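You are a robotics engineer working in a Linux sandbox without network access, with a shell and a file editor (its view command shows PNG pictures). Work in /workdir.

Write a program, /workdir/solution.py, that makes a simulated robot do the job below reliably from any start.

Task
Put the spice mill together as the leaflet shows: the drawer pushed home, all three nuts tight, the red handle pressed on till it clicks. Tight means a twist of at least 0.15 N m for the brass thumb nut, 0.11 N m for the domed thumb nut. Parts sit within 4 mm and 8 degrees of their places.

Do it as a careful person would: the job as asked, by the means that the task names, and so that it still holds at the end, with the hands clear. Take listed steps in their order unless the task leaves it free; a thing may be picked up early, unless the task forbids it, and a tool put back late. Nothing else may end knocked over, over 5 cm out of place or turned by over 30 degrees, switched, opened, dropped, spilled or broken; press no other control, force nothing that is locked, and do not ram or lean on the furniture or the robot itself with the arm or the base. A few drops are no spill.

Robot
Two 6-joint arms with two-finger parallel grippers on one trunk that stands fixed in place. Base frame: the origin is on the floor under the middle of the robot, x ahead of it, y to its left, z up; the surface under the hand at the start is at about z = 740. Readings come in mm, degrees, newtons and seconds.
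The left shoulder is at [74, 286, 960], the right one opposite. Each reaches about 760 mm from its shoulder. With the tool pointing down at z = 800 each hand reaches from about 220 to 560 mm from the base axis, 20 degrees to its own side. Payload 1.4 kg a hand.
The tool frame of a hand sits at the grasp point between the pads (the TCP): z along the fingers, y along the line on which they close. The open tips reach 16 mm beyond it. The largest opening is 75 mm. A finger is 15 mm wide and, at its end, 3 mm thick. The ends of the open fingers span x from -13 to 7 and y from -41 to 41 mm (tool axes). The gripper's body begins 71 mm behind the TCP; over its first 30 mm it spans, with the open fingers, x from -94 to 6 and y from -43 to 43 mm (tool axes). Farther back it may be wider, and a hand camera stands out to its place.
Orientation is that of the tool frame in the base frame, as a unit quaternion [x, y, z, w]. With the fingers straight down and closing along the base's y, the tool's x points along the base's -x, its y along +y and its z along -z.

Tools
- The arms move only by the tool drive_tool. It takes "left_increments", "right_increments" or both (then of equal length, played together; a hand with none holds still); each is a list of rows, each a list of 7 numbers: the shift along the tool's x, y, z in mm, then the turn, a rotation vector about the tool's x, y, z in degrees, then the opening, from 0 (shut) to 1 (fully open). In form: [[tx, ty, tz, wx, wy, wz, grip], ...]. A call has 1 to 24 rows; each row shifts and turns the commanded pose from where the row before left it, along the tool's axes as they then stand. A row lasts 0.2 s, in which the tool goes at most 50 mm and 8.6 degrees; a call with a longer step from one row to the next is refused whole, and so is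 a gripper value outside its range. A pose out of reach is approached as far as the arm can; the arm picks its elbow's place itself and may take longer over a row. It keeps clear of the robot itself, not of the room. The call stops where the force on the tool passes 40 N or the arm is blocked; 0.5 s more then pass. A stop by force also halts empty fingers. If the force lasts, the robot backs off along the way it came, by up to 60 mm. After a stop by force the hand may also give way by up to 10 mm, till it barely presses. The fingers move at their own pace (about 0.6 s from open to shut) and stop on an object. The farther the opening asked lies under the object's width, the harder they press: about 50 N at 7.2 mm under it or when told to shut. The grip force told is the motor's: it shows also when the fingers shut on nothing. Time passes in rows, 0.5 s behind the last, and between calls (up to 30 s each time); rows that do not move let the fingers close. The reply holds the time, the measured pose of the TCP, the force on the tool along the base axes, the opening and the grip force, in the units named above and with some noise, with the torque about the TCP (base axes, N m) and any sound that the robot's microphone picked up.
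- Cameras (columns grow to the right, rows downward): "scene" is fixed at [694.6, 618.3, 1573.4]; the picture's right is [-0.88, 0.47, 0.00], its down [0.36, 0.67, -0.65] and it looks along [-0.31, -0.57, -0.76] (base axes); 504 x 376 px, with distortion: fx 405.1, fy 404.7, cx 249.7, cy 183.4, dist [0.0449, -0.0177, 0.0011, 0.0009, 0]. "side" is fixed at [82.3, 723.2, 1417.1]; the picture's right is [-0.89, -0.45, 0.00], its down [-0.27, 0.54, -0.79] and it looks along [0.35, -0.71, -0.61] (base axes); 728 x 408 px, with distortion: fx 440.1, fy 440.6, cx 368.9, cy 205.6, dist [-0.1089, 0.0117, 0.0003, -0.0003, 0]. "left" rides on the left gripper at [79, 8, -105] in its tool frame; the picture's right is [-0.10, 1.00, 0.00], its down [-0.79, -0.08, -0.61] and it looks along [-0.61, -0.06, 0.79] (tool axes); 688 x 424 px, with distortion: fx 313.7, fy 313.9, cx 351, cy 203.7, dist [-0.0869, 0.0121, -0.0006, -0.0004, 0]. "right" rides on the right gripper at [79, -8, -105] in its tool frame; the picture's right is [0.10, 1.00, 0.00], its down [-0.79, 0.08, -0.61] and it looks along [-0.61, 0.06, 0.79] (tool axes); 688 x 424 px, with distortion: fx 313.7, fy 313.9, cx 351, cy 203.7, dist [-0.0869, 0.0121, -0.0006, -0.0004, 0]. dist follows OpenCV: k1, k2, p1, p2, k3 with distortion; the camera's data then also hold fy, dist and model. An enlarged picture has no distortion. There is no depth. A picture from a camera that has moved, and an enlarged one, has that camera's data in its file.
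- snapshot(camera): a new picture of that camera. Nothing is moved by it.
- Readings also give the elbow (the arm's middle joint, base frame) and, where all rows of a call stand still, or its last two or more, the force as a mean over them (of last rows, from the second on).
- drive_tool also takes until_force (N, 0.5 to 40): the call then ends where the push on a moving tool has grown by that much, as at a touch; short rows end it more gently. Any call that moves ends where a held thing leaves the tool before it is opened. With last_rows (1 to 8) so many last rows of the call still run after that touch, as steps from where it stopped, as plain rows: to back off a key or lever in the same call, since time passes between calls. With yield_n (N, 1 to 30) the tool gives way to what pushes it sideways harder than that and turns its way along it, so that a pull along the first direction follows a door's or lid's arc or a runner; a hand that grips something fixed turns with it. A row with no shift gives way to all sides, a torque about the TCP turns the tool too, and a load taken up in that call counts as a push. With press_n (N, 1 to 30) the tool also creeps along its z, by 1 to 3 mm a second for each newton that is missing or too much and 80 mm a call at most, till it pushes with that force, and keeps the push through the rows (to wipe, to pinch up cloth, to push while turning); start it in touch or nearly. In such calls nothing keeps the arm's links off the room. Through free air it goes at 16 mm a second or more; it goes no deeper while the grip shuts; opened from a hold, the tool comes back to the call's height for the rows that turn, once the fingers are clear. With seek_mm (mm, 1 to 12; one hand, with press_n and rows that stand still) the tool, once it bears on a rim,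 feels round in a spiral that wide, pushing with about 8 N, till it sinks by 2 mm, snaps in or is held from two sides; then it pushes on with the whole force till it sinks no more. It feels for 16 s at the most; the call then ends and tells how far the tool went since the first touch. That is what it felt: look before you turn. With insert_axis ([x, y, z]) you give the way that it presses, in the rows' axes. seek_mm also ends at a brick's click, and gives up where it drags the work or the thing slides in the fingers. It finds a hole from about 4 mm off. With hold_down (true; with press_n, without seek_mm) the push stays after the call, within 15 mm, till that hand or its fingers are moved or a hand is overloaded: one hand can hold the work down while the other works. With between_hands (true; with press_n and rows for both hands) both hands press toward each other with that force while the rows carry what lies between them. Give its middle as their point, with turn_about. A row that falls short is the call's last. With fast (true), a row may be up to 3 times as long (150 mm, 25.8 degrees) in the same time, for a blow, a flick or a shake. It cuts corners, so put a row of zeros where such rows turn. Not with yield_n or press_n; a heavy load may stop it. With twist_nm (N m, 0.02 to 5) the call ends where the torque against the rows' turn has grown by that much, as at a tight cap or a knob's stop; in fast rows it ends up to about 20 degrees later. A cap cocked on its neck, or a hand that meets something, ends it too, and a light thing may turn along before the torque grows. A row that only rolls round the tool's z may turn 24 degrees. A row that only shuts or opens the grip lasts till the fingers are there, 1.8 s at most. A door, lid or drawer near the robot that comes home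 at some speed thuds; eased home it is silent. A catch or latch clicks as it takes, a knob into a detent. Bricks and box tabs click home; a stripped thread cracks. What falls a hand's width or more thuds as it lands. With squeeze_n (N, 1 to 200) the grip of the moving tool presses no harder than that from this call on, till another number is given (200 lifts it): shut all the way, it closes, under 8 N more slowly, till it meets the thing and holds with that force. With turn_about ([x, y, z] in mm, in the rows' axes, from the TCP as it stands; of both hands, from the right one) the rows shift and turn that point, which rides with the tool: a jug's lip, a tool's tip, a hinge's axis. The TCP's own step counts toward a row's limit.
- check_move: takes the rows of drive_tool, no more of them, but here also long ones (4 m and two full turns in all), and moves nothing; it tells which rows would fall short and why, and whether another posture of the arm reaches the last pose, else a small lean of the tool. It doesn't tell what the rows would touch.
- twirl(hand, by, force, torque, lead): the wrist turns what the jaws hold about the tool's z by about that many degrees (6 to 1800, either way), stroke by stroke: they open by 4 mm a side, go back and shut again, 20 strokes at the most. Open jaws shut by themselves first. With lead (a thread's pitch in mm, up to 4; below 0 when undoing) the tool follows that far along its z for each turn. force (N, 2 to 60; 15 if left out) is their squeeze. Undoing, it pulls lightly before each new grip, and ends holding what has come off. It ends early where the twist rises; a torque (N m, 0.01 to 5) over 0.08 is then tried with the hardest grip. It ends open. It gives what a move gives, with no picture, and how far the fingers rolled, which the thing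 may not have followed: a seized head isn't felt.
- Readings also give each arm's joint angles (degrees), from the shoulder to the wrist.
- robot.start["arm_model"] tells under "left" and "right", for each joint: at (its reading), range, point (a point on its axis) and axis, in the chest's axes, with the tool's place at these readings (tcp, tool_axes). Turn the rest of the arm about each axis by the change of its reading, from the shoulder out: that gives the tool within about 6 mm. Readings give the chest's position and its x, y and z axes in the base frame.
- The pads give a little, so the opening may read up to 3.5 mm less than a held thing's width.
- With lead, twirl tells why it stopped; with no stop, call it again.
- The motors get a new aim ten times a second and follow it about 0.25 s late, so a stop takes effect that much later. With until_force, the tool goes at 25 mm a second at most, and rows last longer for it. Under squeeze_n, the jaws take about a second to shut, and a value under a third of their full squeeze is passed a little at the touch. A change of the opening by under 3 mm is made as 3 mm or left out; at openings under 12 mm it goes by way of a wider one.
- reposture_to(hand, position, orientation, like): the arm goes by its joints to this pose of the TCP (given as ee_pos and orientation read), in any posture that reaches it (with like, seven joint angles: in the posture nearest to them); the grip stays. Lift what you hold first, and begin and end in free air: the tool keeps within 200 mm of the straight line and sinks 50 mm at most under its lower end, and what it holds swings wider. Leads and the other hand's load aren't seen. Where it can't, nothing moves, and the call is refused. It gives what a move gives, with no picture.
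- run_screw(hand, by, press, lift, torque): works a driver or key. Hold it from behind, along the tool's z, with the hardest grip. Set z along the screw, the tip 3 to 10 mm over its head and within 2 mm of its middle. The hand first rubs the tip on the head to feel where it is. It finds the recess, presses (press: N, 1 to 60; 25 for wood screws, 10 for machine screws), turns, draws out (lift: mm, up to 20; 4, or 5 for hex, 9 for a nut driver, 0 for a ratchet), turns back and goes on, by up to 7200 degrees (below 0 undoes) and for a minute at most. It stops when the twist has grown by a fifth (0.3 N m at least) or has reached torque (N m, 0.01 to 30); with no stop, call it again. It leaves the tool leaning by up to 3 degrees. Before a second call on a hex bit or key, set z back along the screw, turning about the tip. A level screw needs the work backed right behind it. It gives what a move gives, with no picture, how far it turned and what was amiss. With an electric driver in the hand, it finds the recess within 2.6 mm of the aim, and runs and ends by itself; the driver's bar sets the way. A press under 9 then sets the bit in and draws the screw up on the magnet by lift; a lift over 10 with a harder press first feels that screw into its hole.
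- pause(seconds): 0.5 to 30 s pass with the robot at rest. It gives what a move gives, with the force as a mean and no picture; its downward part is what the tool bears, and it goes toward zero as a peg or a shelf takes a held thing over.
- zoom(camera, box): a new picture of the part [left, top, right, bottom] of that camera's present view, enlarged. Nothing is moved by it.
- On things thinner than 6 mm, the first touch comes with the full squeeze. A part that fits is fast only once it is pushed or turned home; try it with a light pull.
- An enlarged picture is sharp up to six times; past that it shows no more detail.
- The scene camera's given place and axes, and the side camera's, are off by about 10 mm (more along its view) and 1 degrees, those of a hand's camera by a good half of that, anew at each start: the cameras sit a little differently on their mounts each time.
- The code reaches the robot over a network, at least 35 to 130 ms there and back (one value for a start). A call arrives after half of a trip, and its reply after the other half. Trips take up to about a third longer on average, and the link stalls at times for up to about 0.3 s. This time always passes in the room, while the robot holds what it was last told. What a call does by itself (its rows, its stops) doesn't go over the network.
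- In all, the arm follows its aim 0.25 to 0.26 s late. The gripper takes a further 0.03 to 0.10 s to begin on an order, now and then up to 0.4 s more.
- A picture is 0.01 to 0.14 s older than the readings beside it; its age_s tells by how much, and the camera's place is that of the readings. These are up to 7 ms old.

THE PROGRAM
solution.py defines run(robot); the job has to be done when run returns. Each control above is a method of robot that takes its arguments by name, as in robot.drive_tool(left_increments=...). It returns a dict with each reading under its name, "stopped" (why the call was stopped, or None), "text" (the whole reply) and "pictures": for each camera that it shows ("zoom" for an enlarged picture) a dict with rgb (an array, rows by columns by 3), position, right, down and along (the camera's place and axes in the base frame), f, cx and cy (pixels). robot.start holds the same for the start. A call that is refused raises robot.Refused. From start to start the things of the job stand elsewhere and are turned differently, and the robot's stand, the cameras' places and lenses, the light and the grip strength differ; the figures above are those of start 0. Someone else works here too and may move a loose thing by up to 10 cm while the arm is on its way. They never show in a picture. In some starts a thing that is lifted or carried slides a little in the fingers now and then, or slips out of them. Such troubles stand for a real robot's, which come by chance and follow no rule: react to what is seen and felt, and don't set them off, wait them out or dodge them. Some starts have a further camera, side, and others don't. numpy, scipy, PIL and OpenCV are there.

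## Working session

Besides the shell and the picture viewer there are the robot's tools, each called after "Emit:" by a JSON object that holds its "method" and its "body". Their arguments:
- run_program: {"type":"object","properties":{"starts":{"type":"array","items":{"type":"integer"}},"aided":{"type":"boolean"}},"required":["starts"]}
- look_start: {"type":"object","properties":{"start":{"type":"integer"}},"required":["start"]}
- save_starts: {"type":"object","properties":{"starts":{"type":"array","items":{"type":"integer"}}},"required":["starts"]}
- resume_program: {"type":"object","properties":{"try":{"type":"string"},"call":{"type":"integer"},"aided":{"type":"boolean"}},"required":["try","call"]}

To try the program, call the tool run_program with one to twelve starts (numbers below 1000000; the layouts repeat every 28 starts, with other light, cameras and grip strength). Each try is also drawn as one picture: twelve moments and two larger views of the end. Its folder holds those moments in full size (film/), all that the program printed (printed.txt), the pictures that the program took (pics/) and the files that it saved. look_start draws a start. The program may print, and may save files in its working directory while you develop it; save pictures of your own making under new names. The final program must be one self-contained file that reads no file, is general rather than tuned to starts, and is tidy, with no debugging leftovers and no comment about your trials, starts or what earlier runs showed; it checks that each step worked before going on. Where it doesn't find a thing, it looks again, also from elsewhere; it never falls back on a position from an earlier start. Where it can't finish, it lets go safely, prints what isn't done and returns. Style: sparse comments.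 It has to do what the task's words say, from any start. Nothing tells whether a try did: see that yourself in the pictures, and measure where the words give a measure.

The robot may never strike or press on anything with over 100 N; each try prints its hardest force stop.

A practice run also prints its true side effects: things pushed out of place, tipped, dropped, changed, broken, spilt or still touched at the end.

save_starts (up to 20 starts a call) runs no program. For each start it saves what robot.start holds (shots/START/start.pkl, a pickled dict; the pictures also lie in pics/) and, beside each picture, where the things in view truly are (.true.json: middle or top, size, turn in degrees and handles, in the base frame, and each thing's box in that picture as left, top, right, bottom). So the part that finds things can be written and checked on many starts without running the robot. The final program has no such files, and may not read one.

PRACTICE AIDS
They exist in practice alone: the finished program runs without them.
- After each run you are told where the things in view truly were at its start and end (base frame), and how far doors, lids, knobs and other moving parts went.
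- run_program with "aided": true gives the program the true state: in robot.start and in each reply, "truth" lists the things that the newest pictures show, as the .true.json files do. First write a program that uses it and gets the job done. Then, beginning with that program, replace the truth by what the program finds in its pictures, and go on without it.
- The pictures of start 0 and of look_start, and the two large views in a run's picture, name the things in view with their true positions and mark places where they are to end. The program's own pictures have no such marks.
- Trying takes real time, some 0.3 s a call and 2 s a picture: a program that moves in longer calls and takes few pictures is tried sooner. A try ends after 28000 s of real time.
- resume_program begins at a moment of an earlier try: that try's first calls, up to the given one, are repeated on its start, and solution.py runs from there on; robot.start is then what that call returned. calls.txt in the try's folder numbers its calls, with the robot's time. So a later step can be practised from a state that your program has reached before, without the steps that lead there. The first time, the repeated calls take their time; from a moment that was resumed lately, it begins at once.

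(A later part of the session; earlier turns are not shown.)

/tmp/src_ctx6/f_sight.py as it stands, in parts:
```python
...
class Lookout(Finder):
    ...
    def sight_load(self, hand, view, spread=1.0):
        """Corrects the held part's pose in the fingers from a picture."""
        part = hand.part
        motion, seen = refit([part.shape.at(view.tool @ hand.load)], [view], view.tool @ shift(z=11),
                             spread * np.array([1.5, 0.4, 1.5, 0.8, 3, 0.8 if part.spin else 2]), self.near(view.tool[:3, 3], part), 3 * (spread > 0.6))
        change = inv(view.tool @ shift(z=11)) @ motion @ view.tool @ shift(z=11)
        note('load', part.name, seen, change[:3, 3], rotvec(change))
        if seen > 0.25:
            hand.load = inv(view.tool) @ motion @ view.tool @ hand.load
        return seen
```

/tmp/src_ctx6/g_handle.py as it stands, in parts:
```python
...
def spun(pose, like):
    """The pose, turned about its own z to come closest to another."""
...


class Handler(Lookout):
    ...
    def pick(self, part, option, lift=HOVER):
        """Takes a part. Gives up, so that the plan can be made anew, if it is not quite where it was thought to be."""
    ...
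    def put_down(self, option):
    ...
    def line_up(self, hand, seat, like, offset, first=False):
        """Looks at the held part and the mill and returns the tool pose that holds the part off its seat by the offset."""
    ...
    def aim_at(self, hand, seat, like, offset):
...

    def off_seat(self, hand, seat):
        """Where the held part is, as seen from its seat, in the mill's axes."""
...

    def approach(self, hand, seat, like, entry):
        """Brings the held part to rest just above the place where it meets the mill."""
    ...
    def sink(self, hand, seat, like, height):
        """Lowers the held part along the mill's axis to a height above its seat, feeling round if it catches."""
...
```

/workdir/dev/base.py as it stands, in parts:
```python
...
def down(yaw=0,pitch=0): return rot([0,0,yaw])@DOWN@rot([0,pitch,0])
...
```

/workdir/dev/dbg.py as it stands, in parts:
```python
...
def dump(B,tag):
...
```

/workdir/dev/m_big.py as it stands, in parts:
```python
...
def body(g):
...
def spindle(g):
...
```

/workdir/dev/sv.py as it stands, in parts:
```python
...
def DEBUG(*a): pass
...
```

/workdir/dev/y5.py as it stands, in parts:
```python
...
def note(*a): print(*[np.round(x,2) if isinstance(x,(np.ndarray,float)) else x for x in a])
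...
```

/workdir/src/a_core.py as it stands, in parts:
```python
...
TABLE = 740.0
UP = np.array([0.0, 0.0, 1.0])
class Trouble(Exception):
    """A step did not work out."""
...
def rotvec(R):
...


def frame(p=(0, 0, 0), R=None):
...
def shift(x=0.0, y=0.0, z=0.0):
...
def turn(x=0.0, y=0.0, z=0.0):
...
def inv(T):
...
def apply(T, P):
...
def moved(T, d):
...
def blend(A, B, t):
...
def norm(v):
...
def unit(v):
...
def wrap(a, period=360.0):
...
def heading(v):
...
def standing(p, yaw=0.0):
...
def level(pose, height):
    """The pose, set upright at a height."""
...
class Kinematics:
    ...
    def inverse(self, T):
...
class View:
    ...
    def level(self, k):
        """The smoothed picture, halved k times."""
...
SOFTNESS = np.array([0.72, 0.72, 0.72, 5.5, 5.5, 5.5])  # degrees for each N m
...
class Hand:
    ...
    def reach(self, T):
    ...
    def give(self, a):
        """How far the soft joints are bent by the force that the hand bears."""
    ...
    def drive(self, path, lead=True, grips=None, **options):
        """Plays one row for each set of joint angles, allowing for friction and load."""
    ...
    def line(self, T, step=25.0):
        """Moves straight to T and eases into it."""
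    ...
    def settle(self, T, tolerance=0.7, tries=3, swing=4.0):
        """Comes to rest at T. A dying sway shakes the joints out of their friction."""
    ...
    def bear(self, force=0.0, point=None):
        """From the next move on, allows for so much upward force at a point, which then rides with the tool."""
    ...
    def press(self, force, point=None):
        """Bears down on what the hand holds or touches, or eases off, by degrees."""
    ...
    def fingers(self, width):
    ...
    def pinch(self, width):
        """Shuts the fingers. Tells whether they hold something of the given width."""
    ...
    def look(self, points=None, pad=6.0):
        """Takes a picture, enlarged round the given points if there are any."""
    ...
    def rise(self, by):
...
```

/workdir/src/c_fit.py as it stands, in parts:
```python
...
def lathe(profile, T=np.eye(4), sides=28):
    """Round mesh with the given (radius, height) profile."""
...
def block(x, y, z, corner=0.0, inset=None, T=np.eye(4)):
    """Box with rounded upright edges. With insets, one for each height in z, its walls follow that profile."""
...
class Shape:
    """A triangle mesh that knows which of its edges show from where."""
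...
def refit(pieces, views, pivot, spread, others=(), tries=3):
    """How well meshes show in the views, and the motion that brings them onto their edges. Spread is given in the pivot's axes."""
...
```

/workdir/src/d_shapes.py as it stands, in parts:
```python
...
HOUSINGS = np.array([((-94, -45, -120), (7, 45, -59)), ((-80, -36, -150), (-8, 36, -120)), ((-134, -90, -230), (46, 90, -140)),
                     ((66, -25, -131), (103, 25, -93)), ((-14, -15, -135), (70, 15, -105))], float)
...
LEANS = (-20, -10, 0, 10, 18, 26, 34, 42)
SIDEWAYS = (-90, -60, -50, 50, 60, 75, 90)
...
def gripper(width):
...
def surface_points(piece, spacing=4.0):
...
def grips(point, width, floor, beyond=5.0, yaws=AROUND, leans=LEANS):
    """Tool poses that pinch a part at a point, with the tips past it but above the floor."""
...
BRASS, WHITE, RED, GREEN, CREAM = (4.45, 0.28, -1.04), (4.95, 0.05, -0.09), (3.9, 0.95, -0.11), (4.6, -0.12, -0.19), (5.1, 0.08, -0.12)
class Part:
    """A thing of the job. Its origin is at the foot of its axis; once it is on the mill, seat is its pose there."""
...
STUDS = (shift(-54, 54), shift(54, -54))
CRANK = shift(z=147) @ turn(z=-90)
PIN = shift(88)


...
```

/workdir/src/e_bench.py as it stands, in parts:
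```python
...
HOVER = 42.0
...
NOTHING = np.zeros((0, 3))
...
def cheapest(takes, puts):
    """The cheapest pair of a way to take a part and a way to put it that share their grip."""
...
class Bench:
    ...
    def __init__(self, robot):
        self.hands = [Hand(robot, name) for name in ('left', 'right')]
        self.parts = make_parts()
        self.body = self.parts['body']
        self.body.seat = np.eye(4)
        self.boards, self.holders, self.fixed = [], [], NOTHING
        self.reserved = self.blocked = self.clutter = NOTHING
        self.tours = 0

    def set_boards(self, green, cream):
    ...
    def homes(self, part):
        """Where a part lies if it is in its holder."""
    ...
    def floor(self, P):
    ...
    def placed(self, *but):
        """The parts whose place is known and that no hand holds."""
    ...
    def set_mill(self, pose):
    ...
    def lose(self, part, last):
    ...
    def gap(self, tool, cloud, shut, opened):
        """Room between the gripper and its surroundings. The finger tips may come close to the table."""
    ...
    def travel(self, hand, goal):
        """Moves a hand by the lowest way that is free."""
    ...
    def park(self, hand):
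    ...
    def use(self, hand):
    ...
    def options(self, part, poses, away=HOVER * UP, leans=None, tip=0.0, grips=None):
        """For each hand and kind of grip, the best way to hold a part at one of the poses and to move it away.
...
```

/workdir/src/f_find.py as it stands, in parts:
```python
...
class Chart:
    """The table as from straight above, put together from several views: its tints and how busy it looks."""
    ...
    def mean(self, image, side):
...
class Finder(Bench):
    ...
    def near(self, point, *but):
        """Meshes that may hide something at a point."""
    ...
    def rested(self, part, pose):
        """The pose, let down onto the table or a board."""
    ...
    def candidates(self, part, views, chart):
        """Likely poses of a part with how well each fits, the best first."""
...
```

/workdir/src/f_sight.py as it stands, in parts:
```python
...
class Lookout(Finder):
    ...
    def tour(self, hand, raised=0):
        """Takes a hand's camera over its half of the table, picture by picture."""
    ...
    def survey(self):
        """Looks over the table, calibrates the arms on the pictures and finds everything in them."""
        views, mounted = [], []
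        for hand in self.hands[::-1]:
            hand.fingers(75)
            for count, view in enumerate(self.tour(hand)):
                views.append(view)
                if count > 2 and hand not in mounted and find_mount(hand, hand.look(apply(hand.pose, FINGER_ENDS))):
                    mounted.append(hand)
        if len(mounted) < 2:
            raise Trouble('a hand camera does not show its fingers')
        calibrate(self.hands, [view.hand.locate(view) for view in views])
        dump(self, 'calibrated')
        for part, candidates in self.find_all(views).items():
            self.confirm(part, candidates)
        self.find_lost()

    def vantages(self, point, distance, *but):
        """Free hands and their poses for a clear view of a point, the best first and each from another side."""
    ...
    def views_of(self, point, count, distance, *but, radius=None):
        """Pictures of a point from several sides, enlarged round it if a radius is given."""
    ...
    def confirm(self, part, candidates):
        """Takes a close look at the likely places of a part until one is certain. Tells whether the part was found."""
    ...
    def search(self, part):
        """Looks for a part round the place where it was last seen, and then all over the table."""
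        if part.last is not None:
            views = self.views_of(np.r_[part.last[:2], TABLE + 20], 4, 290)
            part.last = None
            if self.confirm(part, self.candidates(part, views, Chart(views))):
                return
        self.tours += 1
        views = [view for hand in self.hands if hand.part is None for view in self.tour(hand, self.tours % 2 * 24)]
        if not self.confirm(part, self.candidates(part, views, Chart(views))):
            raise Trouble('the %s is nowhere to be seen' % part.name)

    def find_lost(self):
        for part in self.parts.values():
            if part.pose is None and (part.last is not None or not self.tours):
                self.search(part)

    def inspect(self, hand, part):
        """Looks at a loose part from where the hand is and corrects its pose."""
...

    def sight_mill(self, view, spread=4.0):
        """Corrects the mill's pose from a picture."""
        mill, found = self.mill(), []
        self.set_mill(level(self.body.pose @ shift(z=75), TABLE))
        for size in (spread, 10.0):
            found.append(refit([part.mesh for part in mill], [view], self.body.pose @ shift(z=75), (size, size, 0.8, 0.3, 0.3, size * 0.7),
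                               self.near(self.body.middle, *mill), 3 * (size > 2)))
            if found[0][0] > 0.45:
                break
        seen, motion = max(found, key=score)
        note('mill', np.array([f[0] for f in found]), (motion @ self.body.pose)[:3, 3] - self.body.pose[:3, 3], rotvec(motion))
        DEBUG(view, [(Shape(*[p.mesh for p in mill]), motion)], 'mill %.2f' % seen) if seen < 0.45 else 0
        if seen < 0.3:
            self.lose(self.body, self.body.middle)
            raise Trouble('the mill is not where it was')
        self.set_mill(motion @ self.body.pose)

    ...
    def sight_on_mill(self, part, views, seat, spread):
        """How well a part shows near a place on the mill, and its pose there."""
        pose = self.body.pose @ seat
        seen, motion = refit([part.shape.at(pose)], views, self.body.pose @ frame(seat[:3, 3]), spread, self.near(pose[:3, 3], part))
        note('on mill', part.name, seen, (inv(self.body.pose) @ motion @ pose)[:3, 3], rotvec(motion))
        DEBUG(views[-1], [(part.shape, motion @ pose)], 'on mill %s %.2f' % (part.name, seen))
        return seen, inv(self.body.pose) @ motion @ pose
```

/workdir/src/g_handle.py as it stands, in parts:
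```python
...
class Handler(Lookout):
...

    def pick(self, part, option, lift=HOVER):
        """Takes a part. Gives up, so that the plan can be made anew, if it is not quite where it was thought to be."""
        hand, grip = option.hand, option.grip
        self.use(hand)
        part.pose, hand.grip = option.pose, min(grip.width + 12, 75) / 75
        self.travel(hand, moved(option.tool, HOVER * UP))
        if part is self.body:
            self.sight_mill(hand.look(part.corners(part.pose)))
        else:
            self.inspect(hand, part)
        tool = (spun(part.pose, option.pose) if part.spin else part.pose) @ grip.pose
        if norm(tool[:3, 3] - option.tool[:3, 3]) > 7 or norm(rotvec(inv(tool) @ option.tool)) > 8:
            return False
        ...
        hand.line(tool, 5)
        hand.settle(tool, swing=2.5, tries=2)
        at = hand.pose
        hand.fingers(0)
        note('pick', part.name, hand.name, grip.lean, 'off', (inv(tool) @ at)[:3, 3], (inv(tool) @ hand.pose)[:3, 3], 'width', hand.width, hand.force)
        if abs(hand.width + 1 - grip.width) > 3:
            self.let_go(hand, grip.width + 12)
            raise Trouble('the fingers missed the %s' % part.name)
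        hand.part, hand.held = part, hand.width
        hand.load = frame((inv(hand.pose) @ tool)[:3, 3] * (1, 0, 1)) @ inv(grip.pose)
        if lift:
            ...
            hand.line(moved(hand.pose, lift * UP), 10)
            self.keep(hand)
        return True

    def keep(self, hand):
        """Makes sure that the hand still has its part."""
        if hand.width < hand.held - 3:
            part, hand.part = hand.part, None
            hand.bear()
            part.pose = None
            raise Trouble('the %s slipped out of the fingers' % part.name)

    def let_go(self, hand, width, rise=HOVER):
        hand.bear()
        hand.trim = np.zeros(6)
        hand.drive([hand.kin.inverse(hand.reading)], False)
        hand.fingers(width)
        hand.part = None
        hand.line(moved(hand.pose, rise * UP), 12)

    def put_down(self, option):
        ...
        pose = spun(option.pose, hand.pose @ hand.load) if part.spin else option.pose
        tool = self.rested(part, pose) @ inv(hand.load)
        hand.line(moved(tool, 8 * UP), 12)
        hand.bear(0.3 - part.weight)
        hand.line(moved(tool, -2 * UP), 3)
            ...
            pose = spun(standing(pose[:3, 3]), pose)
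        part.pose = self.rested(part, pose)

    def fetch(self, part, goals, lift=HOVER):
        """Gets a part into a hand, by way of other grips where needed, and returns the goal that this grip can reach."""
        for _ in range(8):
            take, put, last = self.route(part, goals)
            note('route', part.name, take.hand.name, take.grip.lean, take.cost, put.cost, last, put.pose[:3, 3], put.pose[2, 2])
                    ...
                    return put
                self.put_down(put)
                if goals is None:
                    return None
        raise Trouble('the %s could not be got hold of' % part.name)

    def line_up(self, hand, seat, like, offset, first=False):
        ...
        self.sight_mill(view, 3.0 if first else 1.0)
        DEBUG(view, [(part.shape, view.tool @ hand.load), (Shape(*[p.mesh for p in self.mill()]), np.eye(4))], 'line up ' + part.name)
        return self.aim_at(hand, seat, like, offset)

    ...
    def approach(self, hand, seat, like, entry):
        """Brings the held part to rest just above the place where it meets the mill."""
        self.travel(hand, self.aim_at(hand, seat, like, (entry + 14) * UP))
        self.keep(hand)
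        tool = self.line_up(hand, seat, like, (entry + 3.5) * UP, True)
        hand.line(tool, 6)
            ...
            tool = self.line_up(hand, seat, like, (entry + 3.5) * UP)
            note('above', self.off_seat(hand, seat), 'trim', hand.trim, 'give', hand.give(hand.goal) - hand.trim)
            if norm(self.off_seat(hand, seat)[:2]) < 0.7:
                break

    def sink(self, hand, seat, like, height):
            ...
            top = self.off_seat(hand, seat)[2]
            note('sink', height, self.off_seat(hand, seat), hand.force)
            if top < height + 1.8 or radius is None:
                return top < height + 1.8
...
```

```bash
cd /workdir; python3 - <<'E'
def sub(path, pairs):
    s=open(path).read()
    for a,b in pairs:
        assert s.count(a)==1,(path,a,s.count(a))
        s=s.replace(a,b)
    open(path,'w').write(s)
sub('src/f_sight.py',[
("""        self.find_lost()

""","""        for part in self.parts.values():
            if part.pose is None:
                self.search(part)

"""),
("""and then all over the table.\"\"\"""","""and then all over the table. Tells whether it was found.\"\"\""""),
("""Chart(views))):
                return
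        self.tours += 1
        views = [view for hand in self.hands if hand.part is None for view in self.tour(hand, self.tours % 2 * 24)]
        if not self.confirm(part, self.candidates(part, views, Chart(views))):
            raise Trouble('the %s is nowhere to be seen' % part.name)

    def find_lost(self):
        for part in self.parts.values():
            if part.pose is None and (part.last is not None or not self.tours):
                self.search(part)
""","""Chart(views))):
                return True
        self.tours += 1
        views = [view for hand in self.hands if hand.part is None for view in self.tour(hand, self.tours % 2 * 24)]
        return self.confirm(part, self.candidates(part, views, Chart(views)))

    def find(self, part):
        if part.pose is None and not self.search(part):
            raise Trouble('the %s is nowhere to be seen' % part.name)
"""),
("""    def sight_mill(self, view, spread=4.0):
        \"\"\"Corrects the mill's pose from a picture.\"\"\"
        mill, found = self.mill(), []
""","""    def sight_mill(self, view, spread=4.0, but=None):
        \"\"\"Corrects the mill's pose from a picture.\"\"\"
        mill, found = [part for part in self.mill() if part is not but], []
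"""),
("""        return seen, inv(self.body.pose) @ motion @ pose
""","""        return seen, inv(self.body.pose) @ motion @ pose

    def measure(self, part, seat, way, hand=None):
        \"\"\"Looks how far a part stands off its seat on the way by which it goes there. Infinite if it is not on that way.\"\"\"
        spread, seen, found = (*(0.7 + 2.3 * np.abs(unit(way))), 1.5, 1.5, 2), 0, seat
        middle, size = apply(self.body.pose @ seat, part.box.mean(0)), norm(np.ptp(part.box, axis=0)) / 2
        if hand:
            view = hand.look(part.corners(self.body.pose @ seat), 30)
            self.sight_mill(view, but=part)
            seen, found = self.sight_on_mill(part, [view], seat, spread)
        if seen < 0.4 or norm((found - seat)[:3, 3]) > 2.2:
            if part.name == 'drawer':
                middle = apply(self.body.pose @ seat, (-20, 0, 25))
            views = self.views_of(middle, 2, 170 + size, part, radius=size + 35)
            self.sight_mill(views[-1], but=part)
            seats = [frame(share * way) @ seat for share in np.linspace(0, 1, int(norm(way) / 9) + 2)]
            seen, found = max((self.sight_on_mill(part, views, guess, spread) for guess in seats), key=score)
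        return (found - seat)[:3, 3] @ unit(way) if seen > 0.25 else np.inf

    def sight_crank(self, view):
        \"\"\"Finds which way the crank points and how far it droops.\"\"\"
        crank, handle = self.parts['crank'], self.parts['handle']
        self.sight_mill(view, but=crank)
        found = [(0.0, None)]
        for yaw in sorted(range(-180, 180, 10), key=abs):
            if max(found, key=score)[0] < 0.55:
                seat = turn(z=yaw) @ crank.seat
                seen, motion = refit([crank.shape.at(self.body.pose @ seat)], [view], self.body.pose @ seat @ shift(z=5), (0.5, 0.5, 0.7, 1, 2.5, 4),
                                     self.near(crank.middle, crank, handle), 2)
                found.append((seen, inv(self.body.pose) @ motion @ self.body.pose @ seat))
        seen, seat = max(found, key=score)
        note('crank', seen, heading(seat[:3, 0]), seat[:3, 3], 'droop', np.degrees(-seat[2, 0]), len(found))
        DEBUG(view, [(crank.shape, self.body.pose @ seat)], 'crank %.2f' % seen)
        if seen < 0.3:
            raise Trouble('the crank does not show on the mill')
        if handle.seat is not None:
            handle.seat = seat @ inv(crank.seat) @ handle.seat
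        crank.seat = seat
        self.set_mill(self.body.pose)
"""),
])
sub('src/g_handle.py',[
("""    def pick(self, part, option, lift=HOVER):
        \"\"\"Takes a part. Gives up, so that the plan can be made anew, if it is not quite where it was thought to be.\"\"\"
""","""    def pick(self, part, option, lift):
        \"\"\"Takes a part. Tells whether it did: it does not if the part is not quite where it was thought to be.\"\"\"
"""),
("""        at = hand.pose
        hand.fingers(0)
        note('pick', part.name, hand.name, grip.lean, 'off', (inv(tool) @ at)[:3, 3], (inv(tool) @ hand.pose)[:3, 3], 'width', hand.width, hand.force)
        if abs(hand.width + 1 - grip.width) > 3:
            self.let_go(hand, grip.width + 12)
            raise Trouble('the fingers missed the %s' % part.name)
        hand.part, hand.held = part, hand.width
""","""        if not hand.pinch(grip.width):
            note('missed', hand.width, (inv(tool) @ hand.pose)[:3, 3])
            self.let_go(hand, grip.width + 12)
            self.lose(part, part.middle)
            raise Trouble('the fingers missed the %s' % part.name)
        note('pick', part.name, hand.name, grip.lean, 'off', (inv(tool) @ hand.pose)[:3, 3], 'width', hand.width)
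        hand.part, hand.held, hand.taken = part, hand.width, option._replace(tool=tool, pose=tool @ inv(grip.pose))
"""),
("""            self.keep(hand)
        return True

    def keep(self, hand):
        \"\"\"Makes sure that the hand still has its part.\"\"\"
        if hand.width < hand.held - 3:
            part, hand.part = hand.part, None
            hand.bear()
            part.pose = None
            raise Trouble('the %s slipped out of the fingers' % part.name)

    def let_go(self, hand, width, rise=HOVER):
        hand.bear()
        hand.trim = np.zeros(6)
        hand.drive([hand.kin.inverse(hand.reading)], False)
        hand.fingers(width)
        hand.part = None
        hand.line(moved(hand.pose, rise * UP), 12)
""","""        return True

    def keep(self, hand):
        \"\"\"Makes sure that the hand still has its part.\"\"\"
        if hand.width < hand.held - 3:
            raise Trouble('the %s slipped out of the fingers' % hand.part.name)

    def let_go(self, hand, width, rise=HOVER):
        hand.bears, hand.borne, hand.trim = 0.0, 0.0, np.zeros(6)
        hand.drive([hand.kin.inverse(hand.reading)], False)
        hand.fingers(width)
        hand.part = None
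        hand.rise(rise)
"""),
("""        tool = self.rested(part, pose) @ inv(hand.load)
        hand.line(moved(tool, 8 * UP), 12)
""","""        tool = pose @ inv(hand.load)
        if hand.slack(tool) < 0 or self.gap(tool, NOTHING, hand.width, hand.width + 12) < 0:
            pose = option.tool @ hand.load
            tool = moved(option.tool, UP * max((self.rested(part, pose) - pose)[2, 3], 0))
        hand.line(moved(tool, 8 * UP), 12)
"""),
("""        part.pose = self.rested(part, pose)

    def fetch(self, part, goals, lift=HOVER):
        \"\"\"Gets a part into a hand, by way of other grips where needed, and returns the goal that this grip can reach.\"\"\"
        for _ in range(8):
""","""        part.pose = option.pose if option is hand.taken else self.rested(part, pose)

    def fetch(self, part, goals, lift=HOVER):
        \"\"\"Gets a part into a hand, by way of other grips where needed, and returns the goal that this grip can reach.
        Without goals, it puts the part out of the way.\"\"\"
        for _ in range(8):
"""),
("""                self.put_down(put)
""","""                self.put_down(put)
                lift = HOVER
"""),
("""        part = hand.part
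        held = part.corners(hand.pose @ hand.load)
""","""        self.keep(hand)
        held = hand.part.corners(hand.pose @ hand.load)
"""),
("""        DEBUG(view, [(part.shape, view.tool @ hand.load), (Shape(*[p.mesh for p in self.mill()]), np.eye(4))], 'line up ' + part.name)
""","""        DEBUG(view, [(hand.part.shape, view.tool @ hand.load), (Shape(*[p.mesh for p in self.mill()]), np.eye(4))], 'line up ' + hand.part.name)
"""),
("""        self.travel(hand, self.aim_at(hand, seat, like, (entry + 14) * UP))
        self.keep(hand)
""","""        hand.line(self.aim_at(hand, seat, like, (entry + 14) * UP), 6) if again else self.travel(hand, self.aim_at(hand, seat, like, (entry + 14) * UP))
""".replace("hand.line(self.aim_at(hand, seat, like, (entry + 14) * UP), 6) if again else ","")),
("""            note('above', self.off_seat(hand, seat), 'trim', hand.trim, 'give', hand.give(hand.goal) - hand.trim)
""","""            note('above', self.off_seat(hand, seat))
"""),
("""            note('sink', height, self.off_seat(hand, seat), hand.force)
""","""            note('sink', height, self.off_seat(hand, seat))
"""),
])
s=open('src/g_handle.py').read()
s+='''
    def recover(self):
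        """Gets the hands free and clear after a trouble, and finds what has gone missing."""
        self.blocked = NOTHING
        for hand in self.hands:
            hand.press(-hand.part.weight if hand.part else 0)
            if hand.part and hand.width < hand.held - 3:
                self.lose(hand.part, hand.pose[:3, 3])
                hand.part = None
            if hand.squeezes and hand.part in (None, self.body):
                self.let_go(hand, hand.width + 12, 70)
            elif hand.pose[2, 3] < 965:
                hand.rise(70)
        if self.boards:
            self.find(self.body)
            for hand in self.hands:
                if hand.part:
                    self.use(hand)
                    self.put_down(hand.taken)
            for part in self.parts.values():
                if part.pose is None and part.last is not None:
                    self.search(part)
'''
open('src/g_handle.py','w').write(s)
E
cat > src/h_job.py <<'E'


# ---------------------------------------------------------------- turning nuts

PROBE = 10.0
THREAD = 2200.0  # degrees that run a nut down


class Strokes:
    """A hand's way of turning a nut: its grip and the yaws between which it goes to and fro."""

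    def __init__(self, bench, hand, point, grip, high, span):
        self.bench, self.hand, self.point, self.grip, self.high, self.span = bench, hand, point, grip, high, span
        self.opened = (grip.width + 11) / 75

    def tool(self, turned):
        return standing(apply(self.bench.body.pose, self.point), self.high - turned) @ self.grip.pose

    @property
    def turned(self):
        return wrap(self.high + 90 - heading(self.hand.pose[:3, 1]) - 150) + 150

    @property
    def lag(self):
        return (self.hand.kin.inverse(self.hand.reading) - self.hand.goal)[5]

    @property
    def torque(self):
        return self.hand.reply[self.hand.name + '_ft_torque'][2]

    def arc(self, start, end, step=8.2):
        return [self.hand.reach(self.tool(turned)) for turned in np.linspace(start, end, int(abs(end - start) / step) + 2)[1:]]

    def take(self):
        if not self.hand.pinch(self.grip.width):
            raise Trouble('the fingers missed a nut')

    def probe(self):
        """Takes hold and turns a little. Tells the twist (N m) that holds the wrist back."""
        self.take()
        slack = self.lag
        self.hand.drive(self.arc(0, PROBE, 5) + self.arc(PROBE, PROBE))
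        return (slack - self.lag) / SOFTNESS[5] / np.cos(np.radians(self.grip.lean))

    def release(self, then=()):
        path = self.arc(self.turned, self.turned) * 3 + list(then)
        self.hand.drive(path, grips=[self.opened] * len(path), fast=True)

    def back(self):
        self.release(self.arc(self.turned, 0, 19) + self.arc(0, 0) * 2)


class Fitter(Handler):
    """Does up the nuts and the handle."""

    def strokes(self, part, point, hands, leans, enough, bias):
        """The way of turning a nut that has most room. Each degree of lean counts as so many of stroke."""
        cloud, best = self.cloud(part, *(self.parts[name] for name in ('spindle', 'crank') if not any(point[:2]))), (-np.inf, None)
        yaws = range(-180, 400, 4)
        for grip, hand in itertools.product(part.grips[:len(LEANS + SIDEWAYS)], hands):
            rooms = []
            for yaw in yaws if grip.lean in leans and enough + 3 - bias * abs(grip.lean) > best[0] else ():
                tool = standing(apply(self.body.pose, point), yaw) @ grip.pose
                room = min(hand.slack(tool), hand.slack(moved(tool, 25 * UP))) + 3
                room = min(room, self.gap(tool, cloud, grip.width - 2, grip.width + 11)) if room > 6 else 0
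                rooms = (rooms + [room])[-enough // 4 - 1:] if room > 6 else []
                span = 4 * len(rooms) - 4
                if span > 24 and (merit := span + np.mean(rooms) / 8 - bias * abs(grip.lean)) > best[0]:
                    best = (merit, Strokes(self, hand, point, grip, yaw, span))
        if best[1] is None:
            raise Trouble('there is no room to turn the %s' % part.name)
        note('strokes', best[1].hand.name, best[1].grip.lean, best[1].high, best[1].span)
        return best[1]

    def straddle(self, strokes):
        """Brings the open fingers to both sides of a nut."""
        hand = strokes.hand
        hand.grip = strokes.opened
        self.travel(hand, moved(strokes.tool(0), 25 * UP))
        self.sight_mill(hand.look(apply(self.body.pose, [strokes.point]), 60))
        hand.line(strokes.tool(0), 8)
        hand.settle(strokes.tool(0), 1.2, 1, 2.5)

    def tighten_brass(self, name):
        """Turns a brass nut, stroke by stroke, until the wrist feels that it is tight."""
        part = self.parts[name]
        seat = frame((*part.seat[:2, 3], 82.5))
        strokes = self.strokes(part, seat[:3, 3], self.hands, LEANS[:6], 220, 3)
        hand, turned = strokes.hand, 0.0
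        self.use(hand)
        self.straddle(strokes)
        for count in itertools.count(1):
            twist = strokes.probe()
            note('stroke', count, turned, twist, strokes.torque)
            if twist > 0.2:
                break
            if twist < 0.07:
                hand.drive(strokes.arc(PROBE, strokes.span), twist_nm=0.17)
            turned += strokes.turned
            strokes.back()
            if turned > THREAD + 800 or count > 90:
                raise Trouble('the %s does not come tight' % name)
            if count % 4 == 0:
                self.sight_mill(hand.look(self.body.corners(self.body.pose)), 2.5)
                hand.line(strokes.tool(0))
        strokes.release()
        hand.rise(30)
        part.seat = seat
        if self.measure(part, seat, 7 * UP, hand) > 2.2:
            raise Trouble('the %s has not gone down its thread' % name)

    def run_down_dome(self):
        """Runs the domed nut down. The hand bears on it, so that the spindle does not turn along."""
        part, seat = self.parts['domed nut'], shift(z=163.3)
        left = THREAD if part.seat[2, 3] > 168 else 360 * self.measure(part, seat, 7 * UP)
        if left == np.inf:
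            raise Trouble('the domed nut does not show on the spindle')
        strokes = self.strokes(part, (0, 0, 165.5), self.hands, LEANS[:6], 220, 3)
        hand, part.seat = strokes.hand, shift(z=166)
        self.use(hand)
        self.straddle(strokes)
        for count in itertools.count(1):
            strokes.take()
            hand.press(10, part.middle)
            hand.drive(strokes.arc(0, np.clip(left, PROBE, strokes.span)))
            left -= max(strokes.turned, PROBE)
            note('stroke', count, left, strokes.torque)
            hand.press(0)
            if left < PROBE:
                break
            strokes.back()
            if count % 4 == 0:
                self.sight_mill(hand.look(self.body.corners(self.body.pose)), 2.5)
                hand.line(strokes.tool(0))
        strokes.release()
        hand.rise(30)
        if self.measure(part, seat, 7 * UP, hand) > 2.2:
            raise Trouble('the domed nut has not gone down its thread')
        part.seat = seat

    def view_crank(self, hand=None):
        points = self.parts['crank'].corners(self.parts['crank'].pose)
        self.sight_crank(hand.look(points, 45) if hand else self.views_of(points.mean(0), 1, 200, self.parts['crank'], radius=100)[0])

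    def hold_crank(self, hand, force):
        """Takes the crank by the end of its arm, brings it round to its place and bears down on it, so that it binds the spindle."""
        crank = self.parts['crank']
        ends = grips((85, 0, 3), 13.4, -20, 8, (180,), (34, 42, 50)) + grips((85, 0, 3), 13.4, -20, 8, (0,), (-50, -60))
        takes, puts = (self.options(crank, [pose], 25 * UP, grips=ends) for pose in (crank.pose, self.body.pose @ DROOPING))
        take = cheapest({key: option for key, option in takes.items() if option.hand is hand}, puts)[1]
        if take is None:
            raise Trouble('the end of the crank is out of reach')
        note('hold', take.grip.lean, take.cost)
        self.use(hand)
        hand.grip = 34 / 75
        self.travel(hand, moved(take.tool, 30 * UP))
        self.view_crank(hand)
        hand.line(crank.pose @ take.grip.pose, 8)
        hand.settle(crank.pose @ take.grip.pose, 1.5, 1, 2.5)
        if not hand.pinch(take.grip.width):
            raise Trouble('the fingers missed the crank')
        hand.drive([hand.reach(blend(crank.pose, self.body.pose @ DROOPING, t) @ take.grip.pose) for t in np.linspace(0, 1, 8)])
        crank.pose, crank.seat = self.body.pose @ DROOPING, DROOPING
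        hand.press(force, apply(crank.pose, (85, 0, 3)))
        note('held', hand.width, (hand.pose - crank.pose @ take.grip.pose)[:3, 3], hand.force)
        self.blocked = np.vstack([apply(hand.pose, surface_points(block(*box.T), 8)) for box in HOUSINGS] + [surface_points(gripper(13).at(hand.pose))])

    def tighten_dome(self):
        """The right hand binds the spindle with the crank while the left one turns the nut until the spindle slips."""
        part, (left, right) = self.parts['domed nut'], self.hands
        self.view_crank()
        self.hold_crank(right, 22)
        strokes = self.strokes(part, (0, 0, 164.8), [left], (42, 50, 60), 60, 0.01)
        self.straddle(strokes)
        firm = 0
        for _ in range(16):
            strokes.take()
            free = strokes.torque
            left.drive(strokes.arc(0, strokes.span) + strokes.arc(strokes.span, strokes.span) * 3)
            firm += strokes.torque > 0.1
            note('stroke', free, strokes.torque, left.reply['left_ft_torque'], left.force)
            strokes.back()
            TELL(self, left)
            if firm == 3:
                break
        left.rise(25)
        self.blocked = NOTHING
        self.park(left)
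        right.press(0)
        self.let_go(right, 34, 30)
        if firm < 3:
            raise Trouble('the domed nut does not come tight')

    def press_handle(self):
        """Presses the handle down its pin until it clicks, and lifts the crank level again."""
        handle, crank = self.parts['handle'], self.parts['crank']
        option = min(self.options(handle, [handle.pose], 30 * UP).values(), key=score, default=None)
        if option is None:
            raise Trouble('the handle is out of reach')
        hand, grip = option.hand, option.grip
        self.use(hand)
        hand.grip = (grip.width + 12) / 75
        self.travel(hand, moved(option.tool, 30 * UP))
        self.view_crank(hand)
        tool = spun(handle.pose, option.pose) @ grip.pose
        hand.line(tool, 8)
        hand.settle(tool, 1.2, 1, 2.5)
        if not hand.pinch(grip.width):
            raise Trouble('the fingers missed the handle')
        hand.heard = ''
        for force in range(9, 37, 3):
            hand.press(force, handle.middle)
            note('press', grip.lean, force, (hand.pose - tool)[:3, 3], hand.force)
            if clicked := 'snap' in hand.heard or 'click' in hand.heard:
                break
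        hand.press(0)
        if clicked:
            crank.seat, handle.seat = CRANK, CRANK @ HANDLE
            self.set_mill(self.body.pose)
            hand.line(moved(spun(handle.pose, option.pose) @ grip.pose, 2 * UP), 4)
        self.let_go(hand, grip.width + 12, 35)
        if not clicked:
            raise Trouble('the handle does not click')


# ---------------------------------------------------------------- the job

class Assembler(Fitter):
    """Follows the leaflet."""

    def sweep(self, place):
        """Points that the drawer and the mill pass over on their way to a place, and those needed round it."""
        def patch(pose, x, y):
            return apply(pose, [(a, b, 20) for a in np.linspace(*x, 24) for b in np.linspace(-y, y, 24)])

        start = self.body.pose
        return np.vstack([patch(start, (-215 if self.parts['drawer'].seat is None else -80, -60), 58), patch(place, (-110, 103), 102),
                          *(patch(blend(start, place, t), (-80, 68), 68) for t in np.linspace(0, 1, 6))])

    def in_the_way(self, parts, sweep):
        way = cKDTree(sweep[:, :2])
        return [part for part in parts if way.query(apply(part.pose, part.cloud)[:, :2])[0].min() < 10]

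    def strays(self):
        return [part for part in self.placed() if part.spin and part.seat is None and all(
            norm((home - part.pose)[:2, 3]) > 8 for home in self.homes(part))]

    def choose_place(self):
        """A place between the boards where the hands can work on the mill from straight above."""
        start, best = self.body.pose, (np.inf, self.body.pose)
        left, right = (hand.kin.base[:2] for hand in self.hands)
        hemmed = [part for part in self.strays() if norm(part.middle - start[:3, 3]) < 190 and self.ease(part) > 4]
        for x, y in itertools.product(range(-130, 61, 10), range(-70, 71, 10)):
            pose = frame(self.centre + (x, y, 0), start[:3, :3])
            corners = apply(pose, list(itertools.product((-72, 80), (-80, 80), (0,))))
            if (self.floor(corners) == TABLE).all() and corners[:, 0].min() > self.centre[0] - 200:
                at = pose[:2, 3]
                cost = 4 * max(norm(at - right) - 375, 0) + max(norm(at - left) - 470, 0) + 0.3 * norm(at - start[:2, 3])
                if cost < best[0]:
                    cost += 120 * len(self.in_the_way(hemmed, self.sweep(pose)))
                    best = min(best, (cost, pose), key=score)
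        return best[1]

    def make_room(self):
        """Chooses a place for the mill and moves aside the parts that lie in its way or in the drawer's."""
        place = self.choose_place()
        self.reserved = self.sweep(place)
        for _ in range(10):
            ease = {part: self.ease(part) for part in self.in_the_way(self.strays(), self.reserved)}
            note('place', place[:3, 3], self.body.pose[:3, 3], 'in the way', {p.name: round(e, 1) for p, e in ease.items()})
            if min(ease.values(), default=np.inf) == np.inf:
                break
            self.fetch(min(ease, key=ease.get), None)
        return place

    def slide_drawer(self):
        """Slides the drawer in as far as the fingers on its wall allow."""
        drawer = self.parts['drawer']
        if drawer.seat is not None:
            return
        self.find(drawer)
        self.make_room()
        goal = self.fetch(drawer, self.options(drawer, [self.body.pose @ shift(-38, 0, 2) @ DRAWER], self.body.pose[:3, 0] * -85))
        hand, like = goal.hand, goal.tool
        self.travel(hand, self.aim_at(hand, DRAWER, like, (-124, 0, 6)))
        for _ in range(3):
            for first in (True, False):
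                hand.settle(self.line_up(hand, DRAWER, like, (-116, 0, 5), first))
            for x, z in ((-84, 4.5), (-38, 3), (-38, -1.5)):
                hand.line(self.aim_at(hand, DRAWER, like, (x, 0, z)), 6)
                note('slid', self.off_seat(hand, DRAWER))
                if self.off_seat(hand, DRAWER)[0] < x - 9:
                    hand.line(self.aim_at(hand, DRAWER, like, (-124, 0, 5)), 8)
                    break
            else:
                self.keep(hand)
                drawer.seat = shift(self.off_seat(hand, DRAWER)[0]) @ DRAWER
                self.let_go(hand, hand.width + 8, 60)
                self.set_mill(self.body.pose)
                return
        raise Trouble('the drawer jams')

    def sight_drawer(self, out, hand=None):
        """Looks how far the drawer stands out, and returns that."""
        drawer, way = self.parts['drawer'], np.array([-45.0, 0, 0])
        out += self.measure(drawer, shift(-out) @ DRAWER, way, hand)
        if out == np.inf:
            raise Trouble('the drawer does not show in the mill')
        drawer.seat = shift(-out) @ DRAWER
        self.set_mill(self.body.pose)
        return out

    def push_drawer(self):
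        """Pushes the drawer home by its knob, with shut fingers, unless it is there already."""
        drawer = self.parts['drawer']
        knob = Part('knob', [lathe([(0, 0), (1, 0), (0, 0.1)], sides=3)], BRASS, 0, grips((0, 0, 0), 0, -99, 6, (90, 270)), spin=False)
        out = self.sight_drawer(0) if drawer.seat[0, 3] > DRAWER[0, 3] - 25 else DRAWER[0, 3] - drawer.seat[0, 3]
        for beyond in (12, 18, 24):
            if out < 2:
                return
            drawer.pose = self.body.pose @ DRAWER
            option = min(self.options(knob, [self.body.pose @ shift(-108, 0, 24)], self.body.pose[:3, 0] * -out).values(), key=score, default=None)
            self.set_mill(self.body.pose)
            if option is None:
                raise Trouble('the drawer\'s knob is out of reach')
            hand, option.hand.grip = option.hand, 0
            self.use(hand)
            self.travel(hand, moved(option.tool, self.body.pose[:3, 0] * -out))
            for x in (2, 12 + beyond, -3):
                hand.line(moved(option.tool, self.body.pose[:3, 0] * x), 5)
            drawer.seat = DRAWER
            hand.rise(70)
            hand.fingers(75)
            out = self.sight_drawer(0, hand)
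        if out >= 2:
            raise Trouble('the drawer stands out')

    def draw_mill(self):
        """Draws the mill over the table to where the hands reach its top."""
        for _ in range(4):
            place, start = self.make_room(), self.body.pose
            if norm((place - start)[:3, 3]) < 15:
                break
            self.set_mill(place)
            puts = self.options(self.body, [place])
            self.set_mill(start)
            take = cheapest(self.options(self.body, [start]), puts)[1]
            if take is None:
                raise Trouble('no grip can move the mill')
            if self.pick(self.body, take, 0):
                hand = take.hand
                try:
                    hand.line(frame(place[:3, 3], self.body.pose[:3, :3]) @ inv(hand.load), 10)
                finally:
                    self.set_mill(level(hand.pose @ hand.load, TABLE))
                self.let_go(hand, hand.width + 10, 70)
                self.sight_mill(hand.look(self.body.corners(self.body.pose)))
                if norm((place - self.body.pose)[:3, 3]) < 30:
                    break
        self.reserved = NOTHING

    def stack(self, name, seats, entry, stages=(0,)):
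        """Lowers a part onto one of its seats. It meets the mill at the entry height, and again above each stage."""
        part, hand = self.parts[name], None
        if part.seat is None:
            self.find(part)
            goals = self.options(part, [self.body.pose @ seat for seat in seats], (entry + 14) * UP)
            goal = self.fetch(part, goals, max(HOVER, entry + 8) if norm((part.pose - self.body.pose @ seats[0])[:2, 3]) < 6 else HOVER)
            hand, seat = goal.hand, min(seats, key=lambda seat: norm(rotvec(inv(self.body.pose @ seat) @ goal.pose)))
            self.travel(hand, self.aim_at(hand, seat, goal.tool, (entry + 14) * UP))
            for _ in range(3):
                self.approach(hand, seat, goal.tool, entry)
                if all(self.sink(hand, seat, goal.tool, height) for height in (entry - 7, *stages) if height >= stages[-1]):
                    break
                hand.line(self.aim_at(hand, seat, goal.tool, (entry + 10) * UP), 6)
            else:
                raise Trouble('the %s does not go down' % name)
            self.keep(hand)
            part.pose, part.seat = self.body.pose @ seat, seat
            self.let_go(hand, hand.width + 10, 30)
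        off = self.measure(part, part.seat, entry * UP, hand)
        if off > 3:
            pose, part.seat = part.pose, None
            if off == np.inf:
                self.lose(part, pose[:3, 3])
            else:
                part.pose = moved(pose, off * UP)
            raise Trouble('the %s is not on its seat' % name)

    def put_on_handle(self):
        self.view_crank()
        self.stack('handle', [self.parts['crank'].seat @ HANDLE @ shift(z=3.6)], 15, (1,))

    def finish(self):
        self.push_drawer()
        for hand in self.hands:
            self.park(hand)

    def steps(self):
        washers = list(zip(('first washer', 'second washer'), STUDS))
        nuts = list(zip(('first brass nut', 'second brass nut'), STUDS))
        return [('find the parts', self.survey),
                ('put the drawer in', self.slide_drawer),
                ('push the drawer home', self.push_drawer),
                ('draw the mill within reach', self.draw_mill),
                ('put the ring burr in', self.stack, 'ring burr', [shift(z=60)], 16),
                ('put the spindle in', self.stack, 'spindle', [shift(z=52)], 35, (12, 0)),
                ('put the hopper on', self.stack, 'hopper', [shift(z=76) @ turn(z=yaw) for yaw in (-45, 135)], 65, (30, 17, 0)),
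                *(('put the %s on' % name, self.stack, name, [stud @ shift(z=79.5)], 20.7, (5,)) for name, stud in washers),
                *(step for name, stud in nuts for step in (('put the %s on' % name, self.stack, name, [stud @ shift(z=89)], 11.2),
                                                           ('tighten the ' + name, self.tighten_brass, name))),
                ('put the spacer on', self.stack, 'spacer', [shift(z=126)], 49.6, (25, 0)),
                ('put the wheel on', self.stack, 'wheel', [shift(z=138)], 37.6, (15, 0)),
                ('put the crank on', self.stack, 'crank', [CRANK], 28.6, (10, 0)),
                ('put the domed nut on', self.stack, 'domed nut', [shift(z=169)], 6.6),
                ('run the domed nut down', self.run_down_dome),
                ('tighten the domed nut', self.tighten_dome),
                ('put the handle on', self.put_on_handle),
                ('press the handle home', self.press_handle),
                ('check the drawer and clear the hands', self.finish)]

    def attempt(self, step, arguments, tries):
        """Does a step, recovering from troubles on the way. Tells whether it is done."""
        for count in range(tries):
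            try:
                if count:
                    self.recover()
                step(*arguments)
                return True
            except self.troubles as trouble:
                print('Trouble:', trouble)
                note('TROUBLE', repr(trouble), WHERE())
        return False

    def work(self, first=0):
        steps = self.steps()
        for number, (name, step, *arguments) in list(enumerate(steps))[first:]:
            note('===== step', number, name)
            if not self.attempt(step, arguments, 7):
                self.attempt(self.recover, (), 2)
                for hand in self.hands:
                    self.attempt(self.park, (hand,), 1)
                print('Not done:', '; '.join(step[0] for step in steps[number:]))
                return
            dump(self, number)
        print('The mill is put together.')


def run(robot):
    Assembler(robot).work()
E
python3 - <<'E'
def sub(path, pairs):
    s=open(path).read()
    for a,b in pairs:
        assert s.count(a)==1,(path,a,s.count(a))
        s=s.replace(a,b)
    open(path,'w').write(s)
sub('/workdir/src/g_handle.py',[("""        self.travel(hand, self.aim_at(hand, seat, like, (entry + 14) * UP))
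""","")])
sub('/workdir/src/d_shapes.py',[("""PIN = shift(88)
""","""DROOPING = CRANK @ shift(11) @ turn(y=3) @ shift(-11)
PIN = shift(88)
HANDLE = PIN @ shift(z=5)
DRAWER = shift(-62.2, 0, 12)
""")])
sub('/workdir/src/e_bench.py',[("""        self.tours = 0
""","""        self.tours, self.troubles = 0, (Trouble, robot.Refused)
""")])
E
sed -n '/def sink/,/def recover/p' src/g_handle.py
```

```text
    def sink(self, hand, seat, like, height):
        """Lowers the held part along the mill's axis to a height above its seat, feeling round if it catches."""
        weight = hand.part.weight
        for radius in (2.5, 5.0, None):
            hand.bear(-weight)
            hand.line(self.aim_at(hand, seat, like, (height - 2) * UP), 3)
            top = self.off_seat(hand, seat)[2]
            note('sink', height, self.off_seat(hand, seat))
            if top < height + 1.8 or radius is None:
                return top < height + 1.8
            hand.bear(1.5 - weight)
            circle = [radius * min(k / 8, 1, (22 - k) / 3) * direction(45 * k) + UP * top for k in range(1, 23)]
            hand.drive([hand.reach(self.aim_at(hand, seat, like, offset)) for offset in circle])
            note('wiggle', radius, self.off_seat(hand, seat), hand.force)
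            if self.off_seat(hand, seat)[2] < height + 1.8:
                return True

    def recover(self):
```

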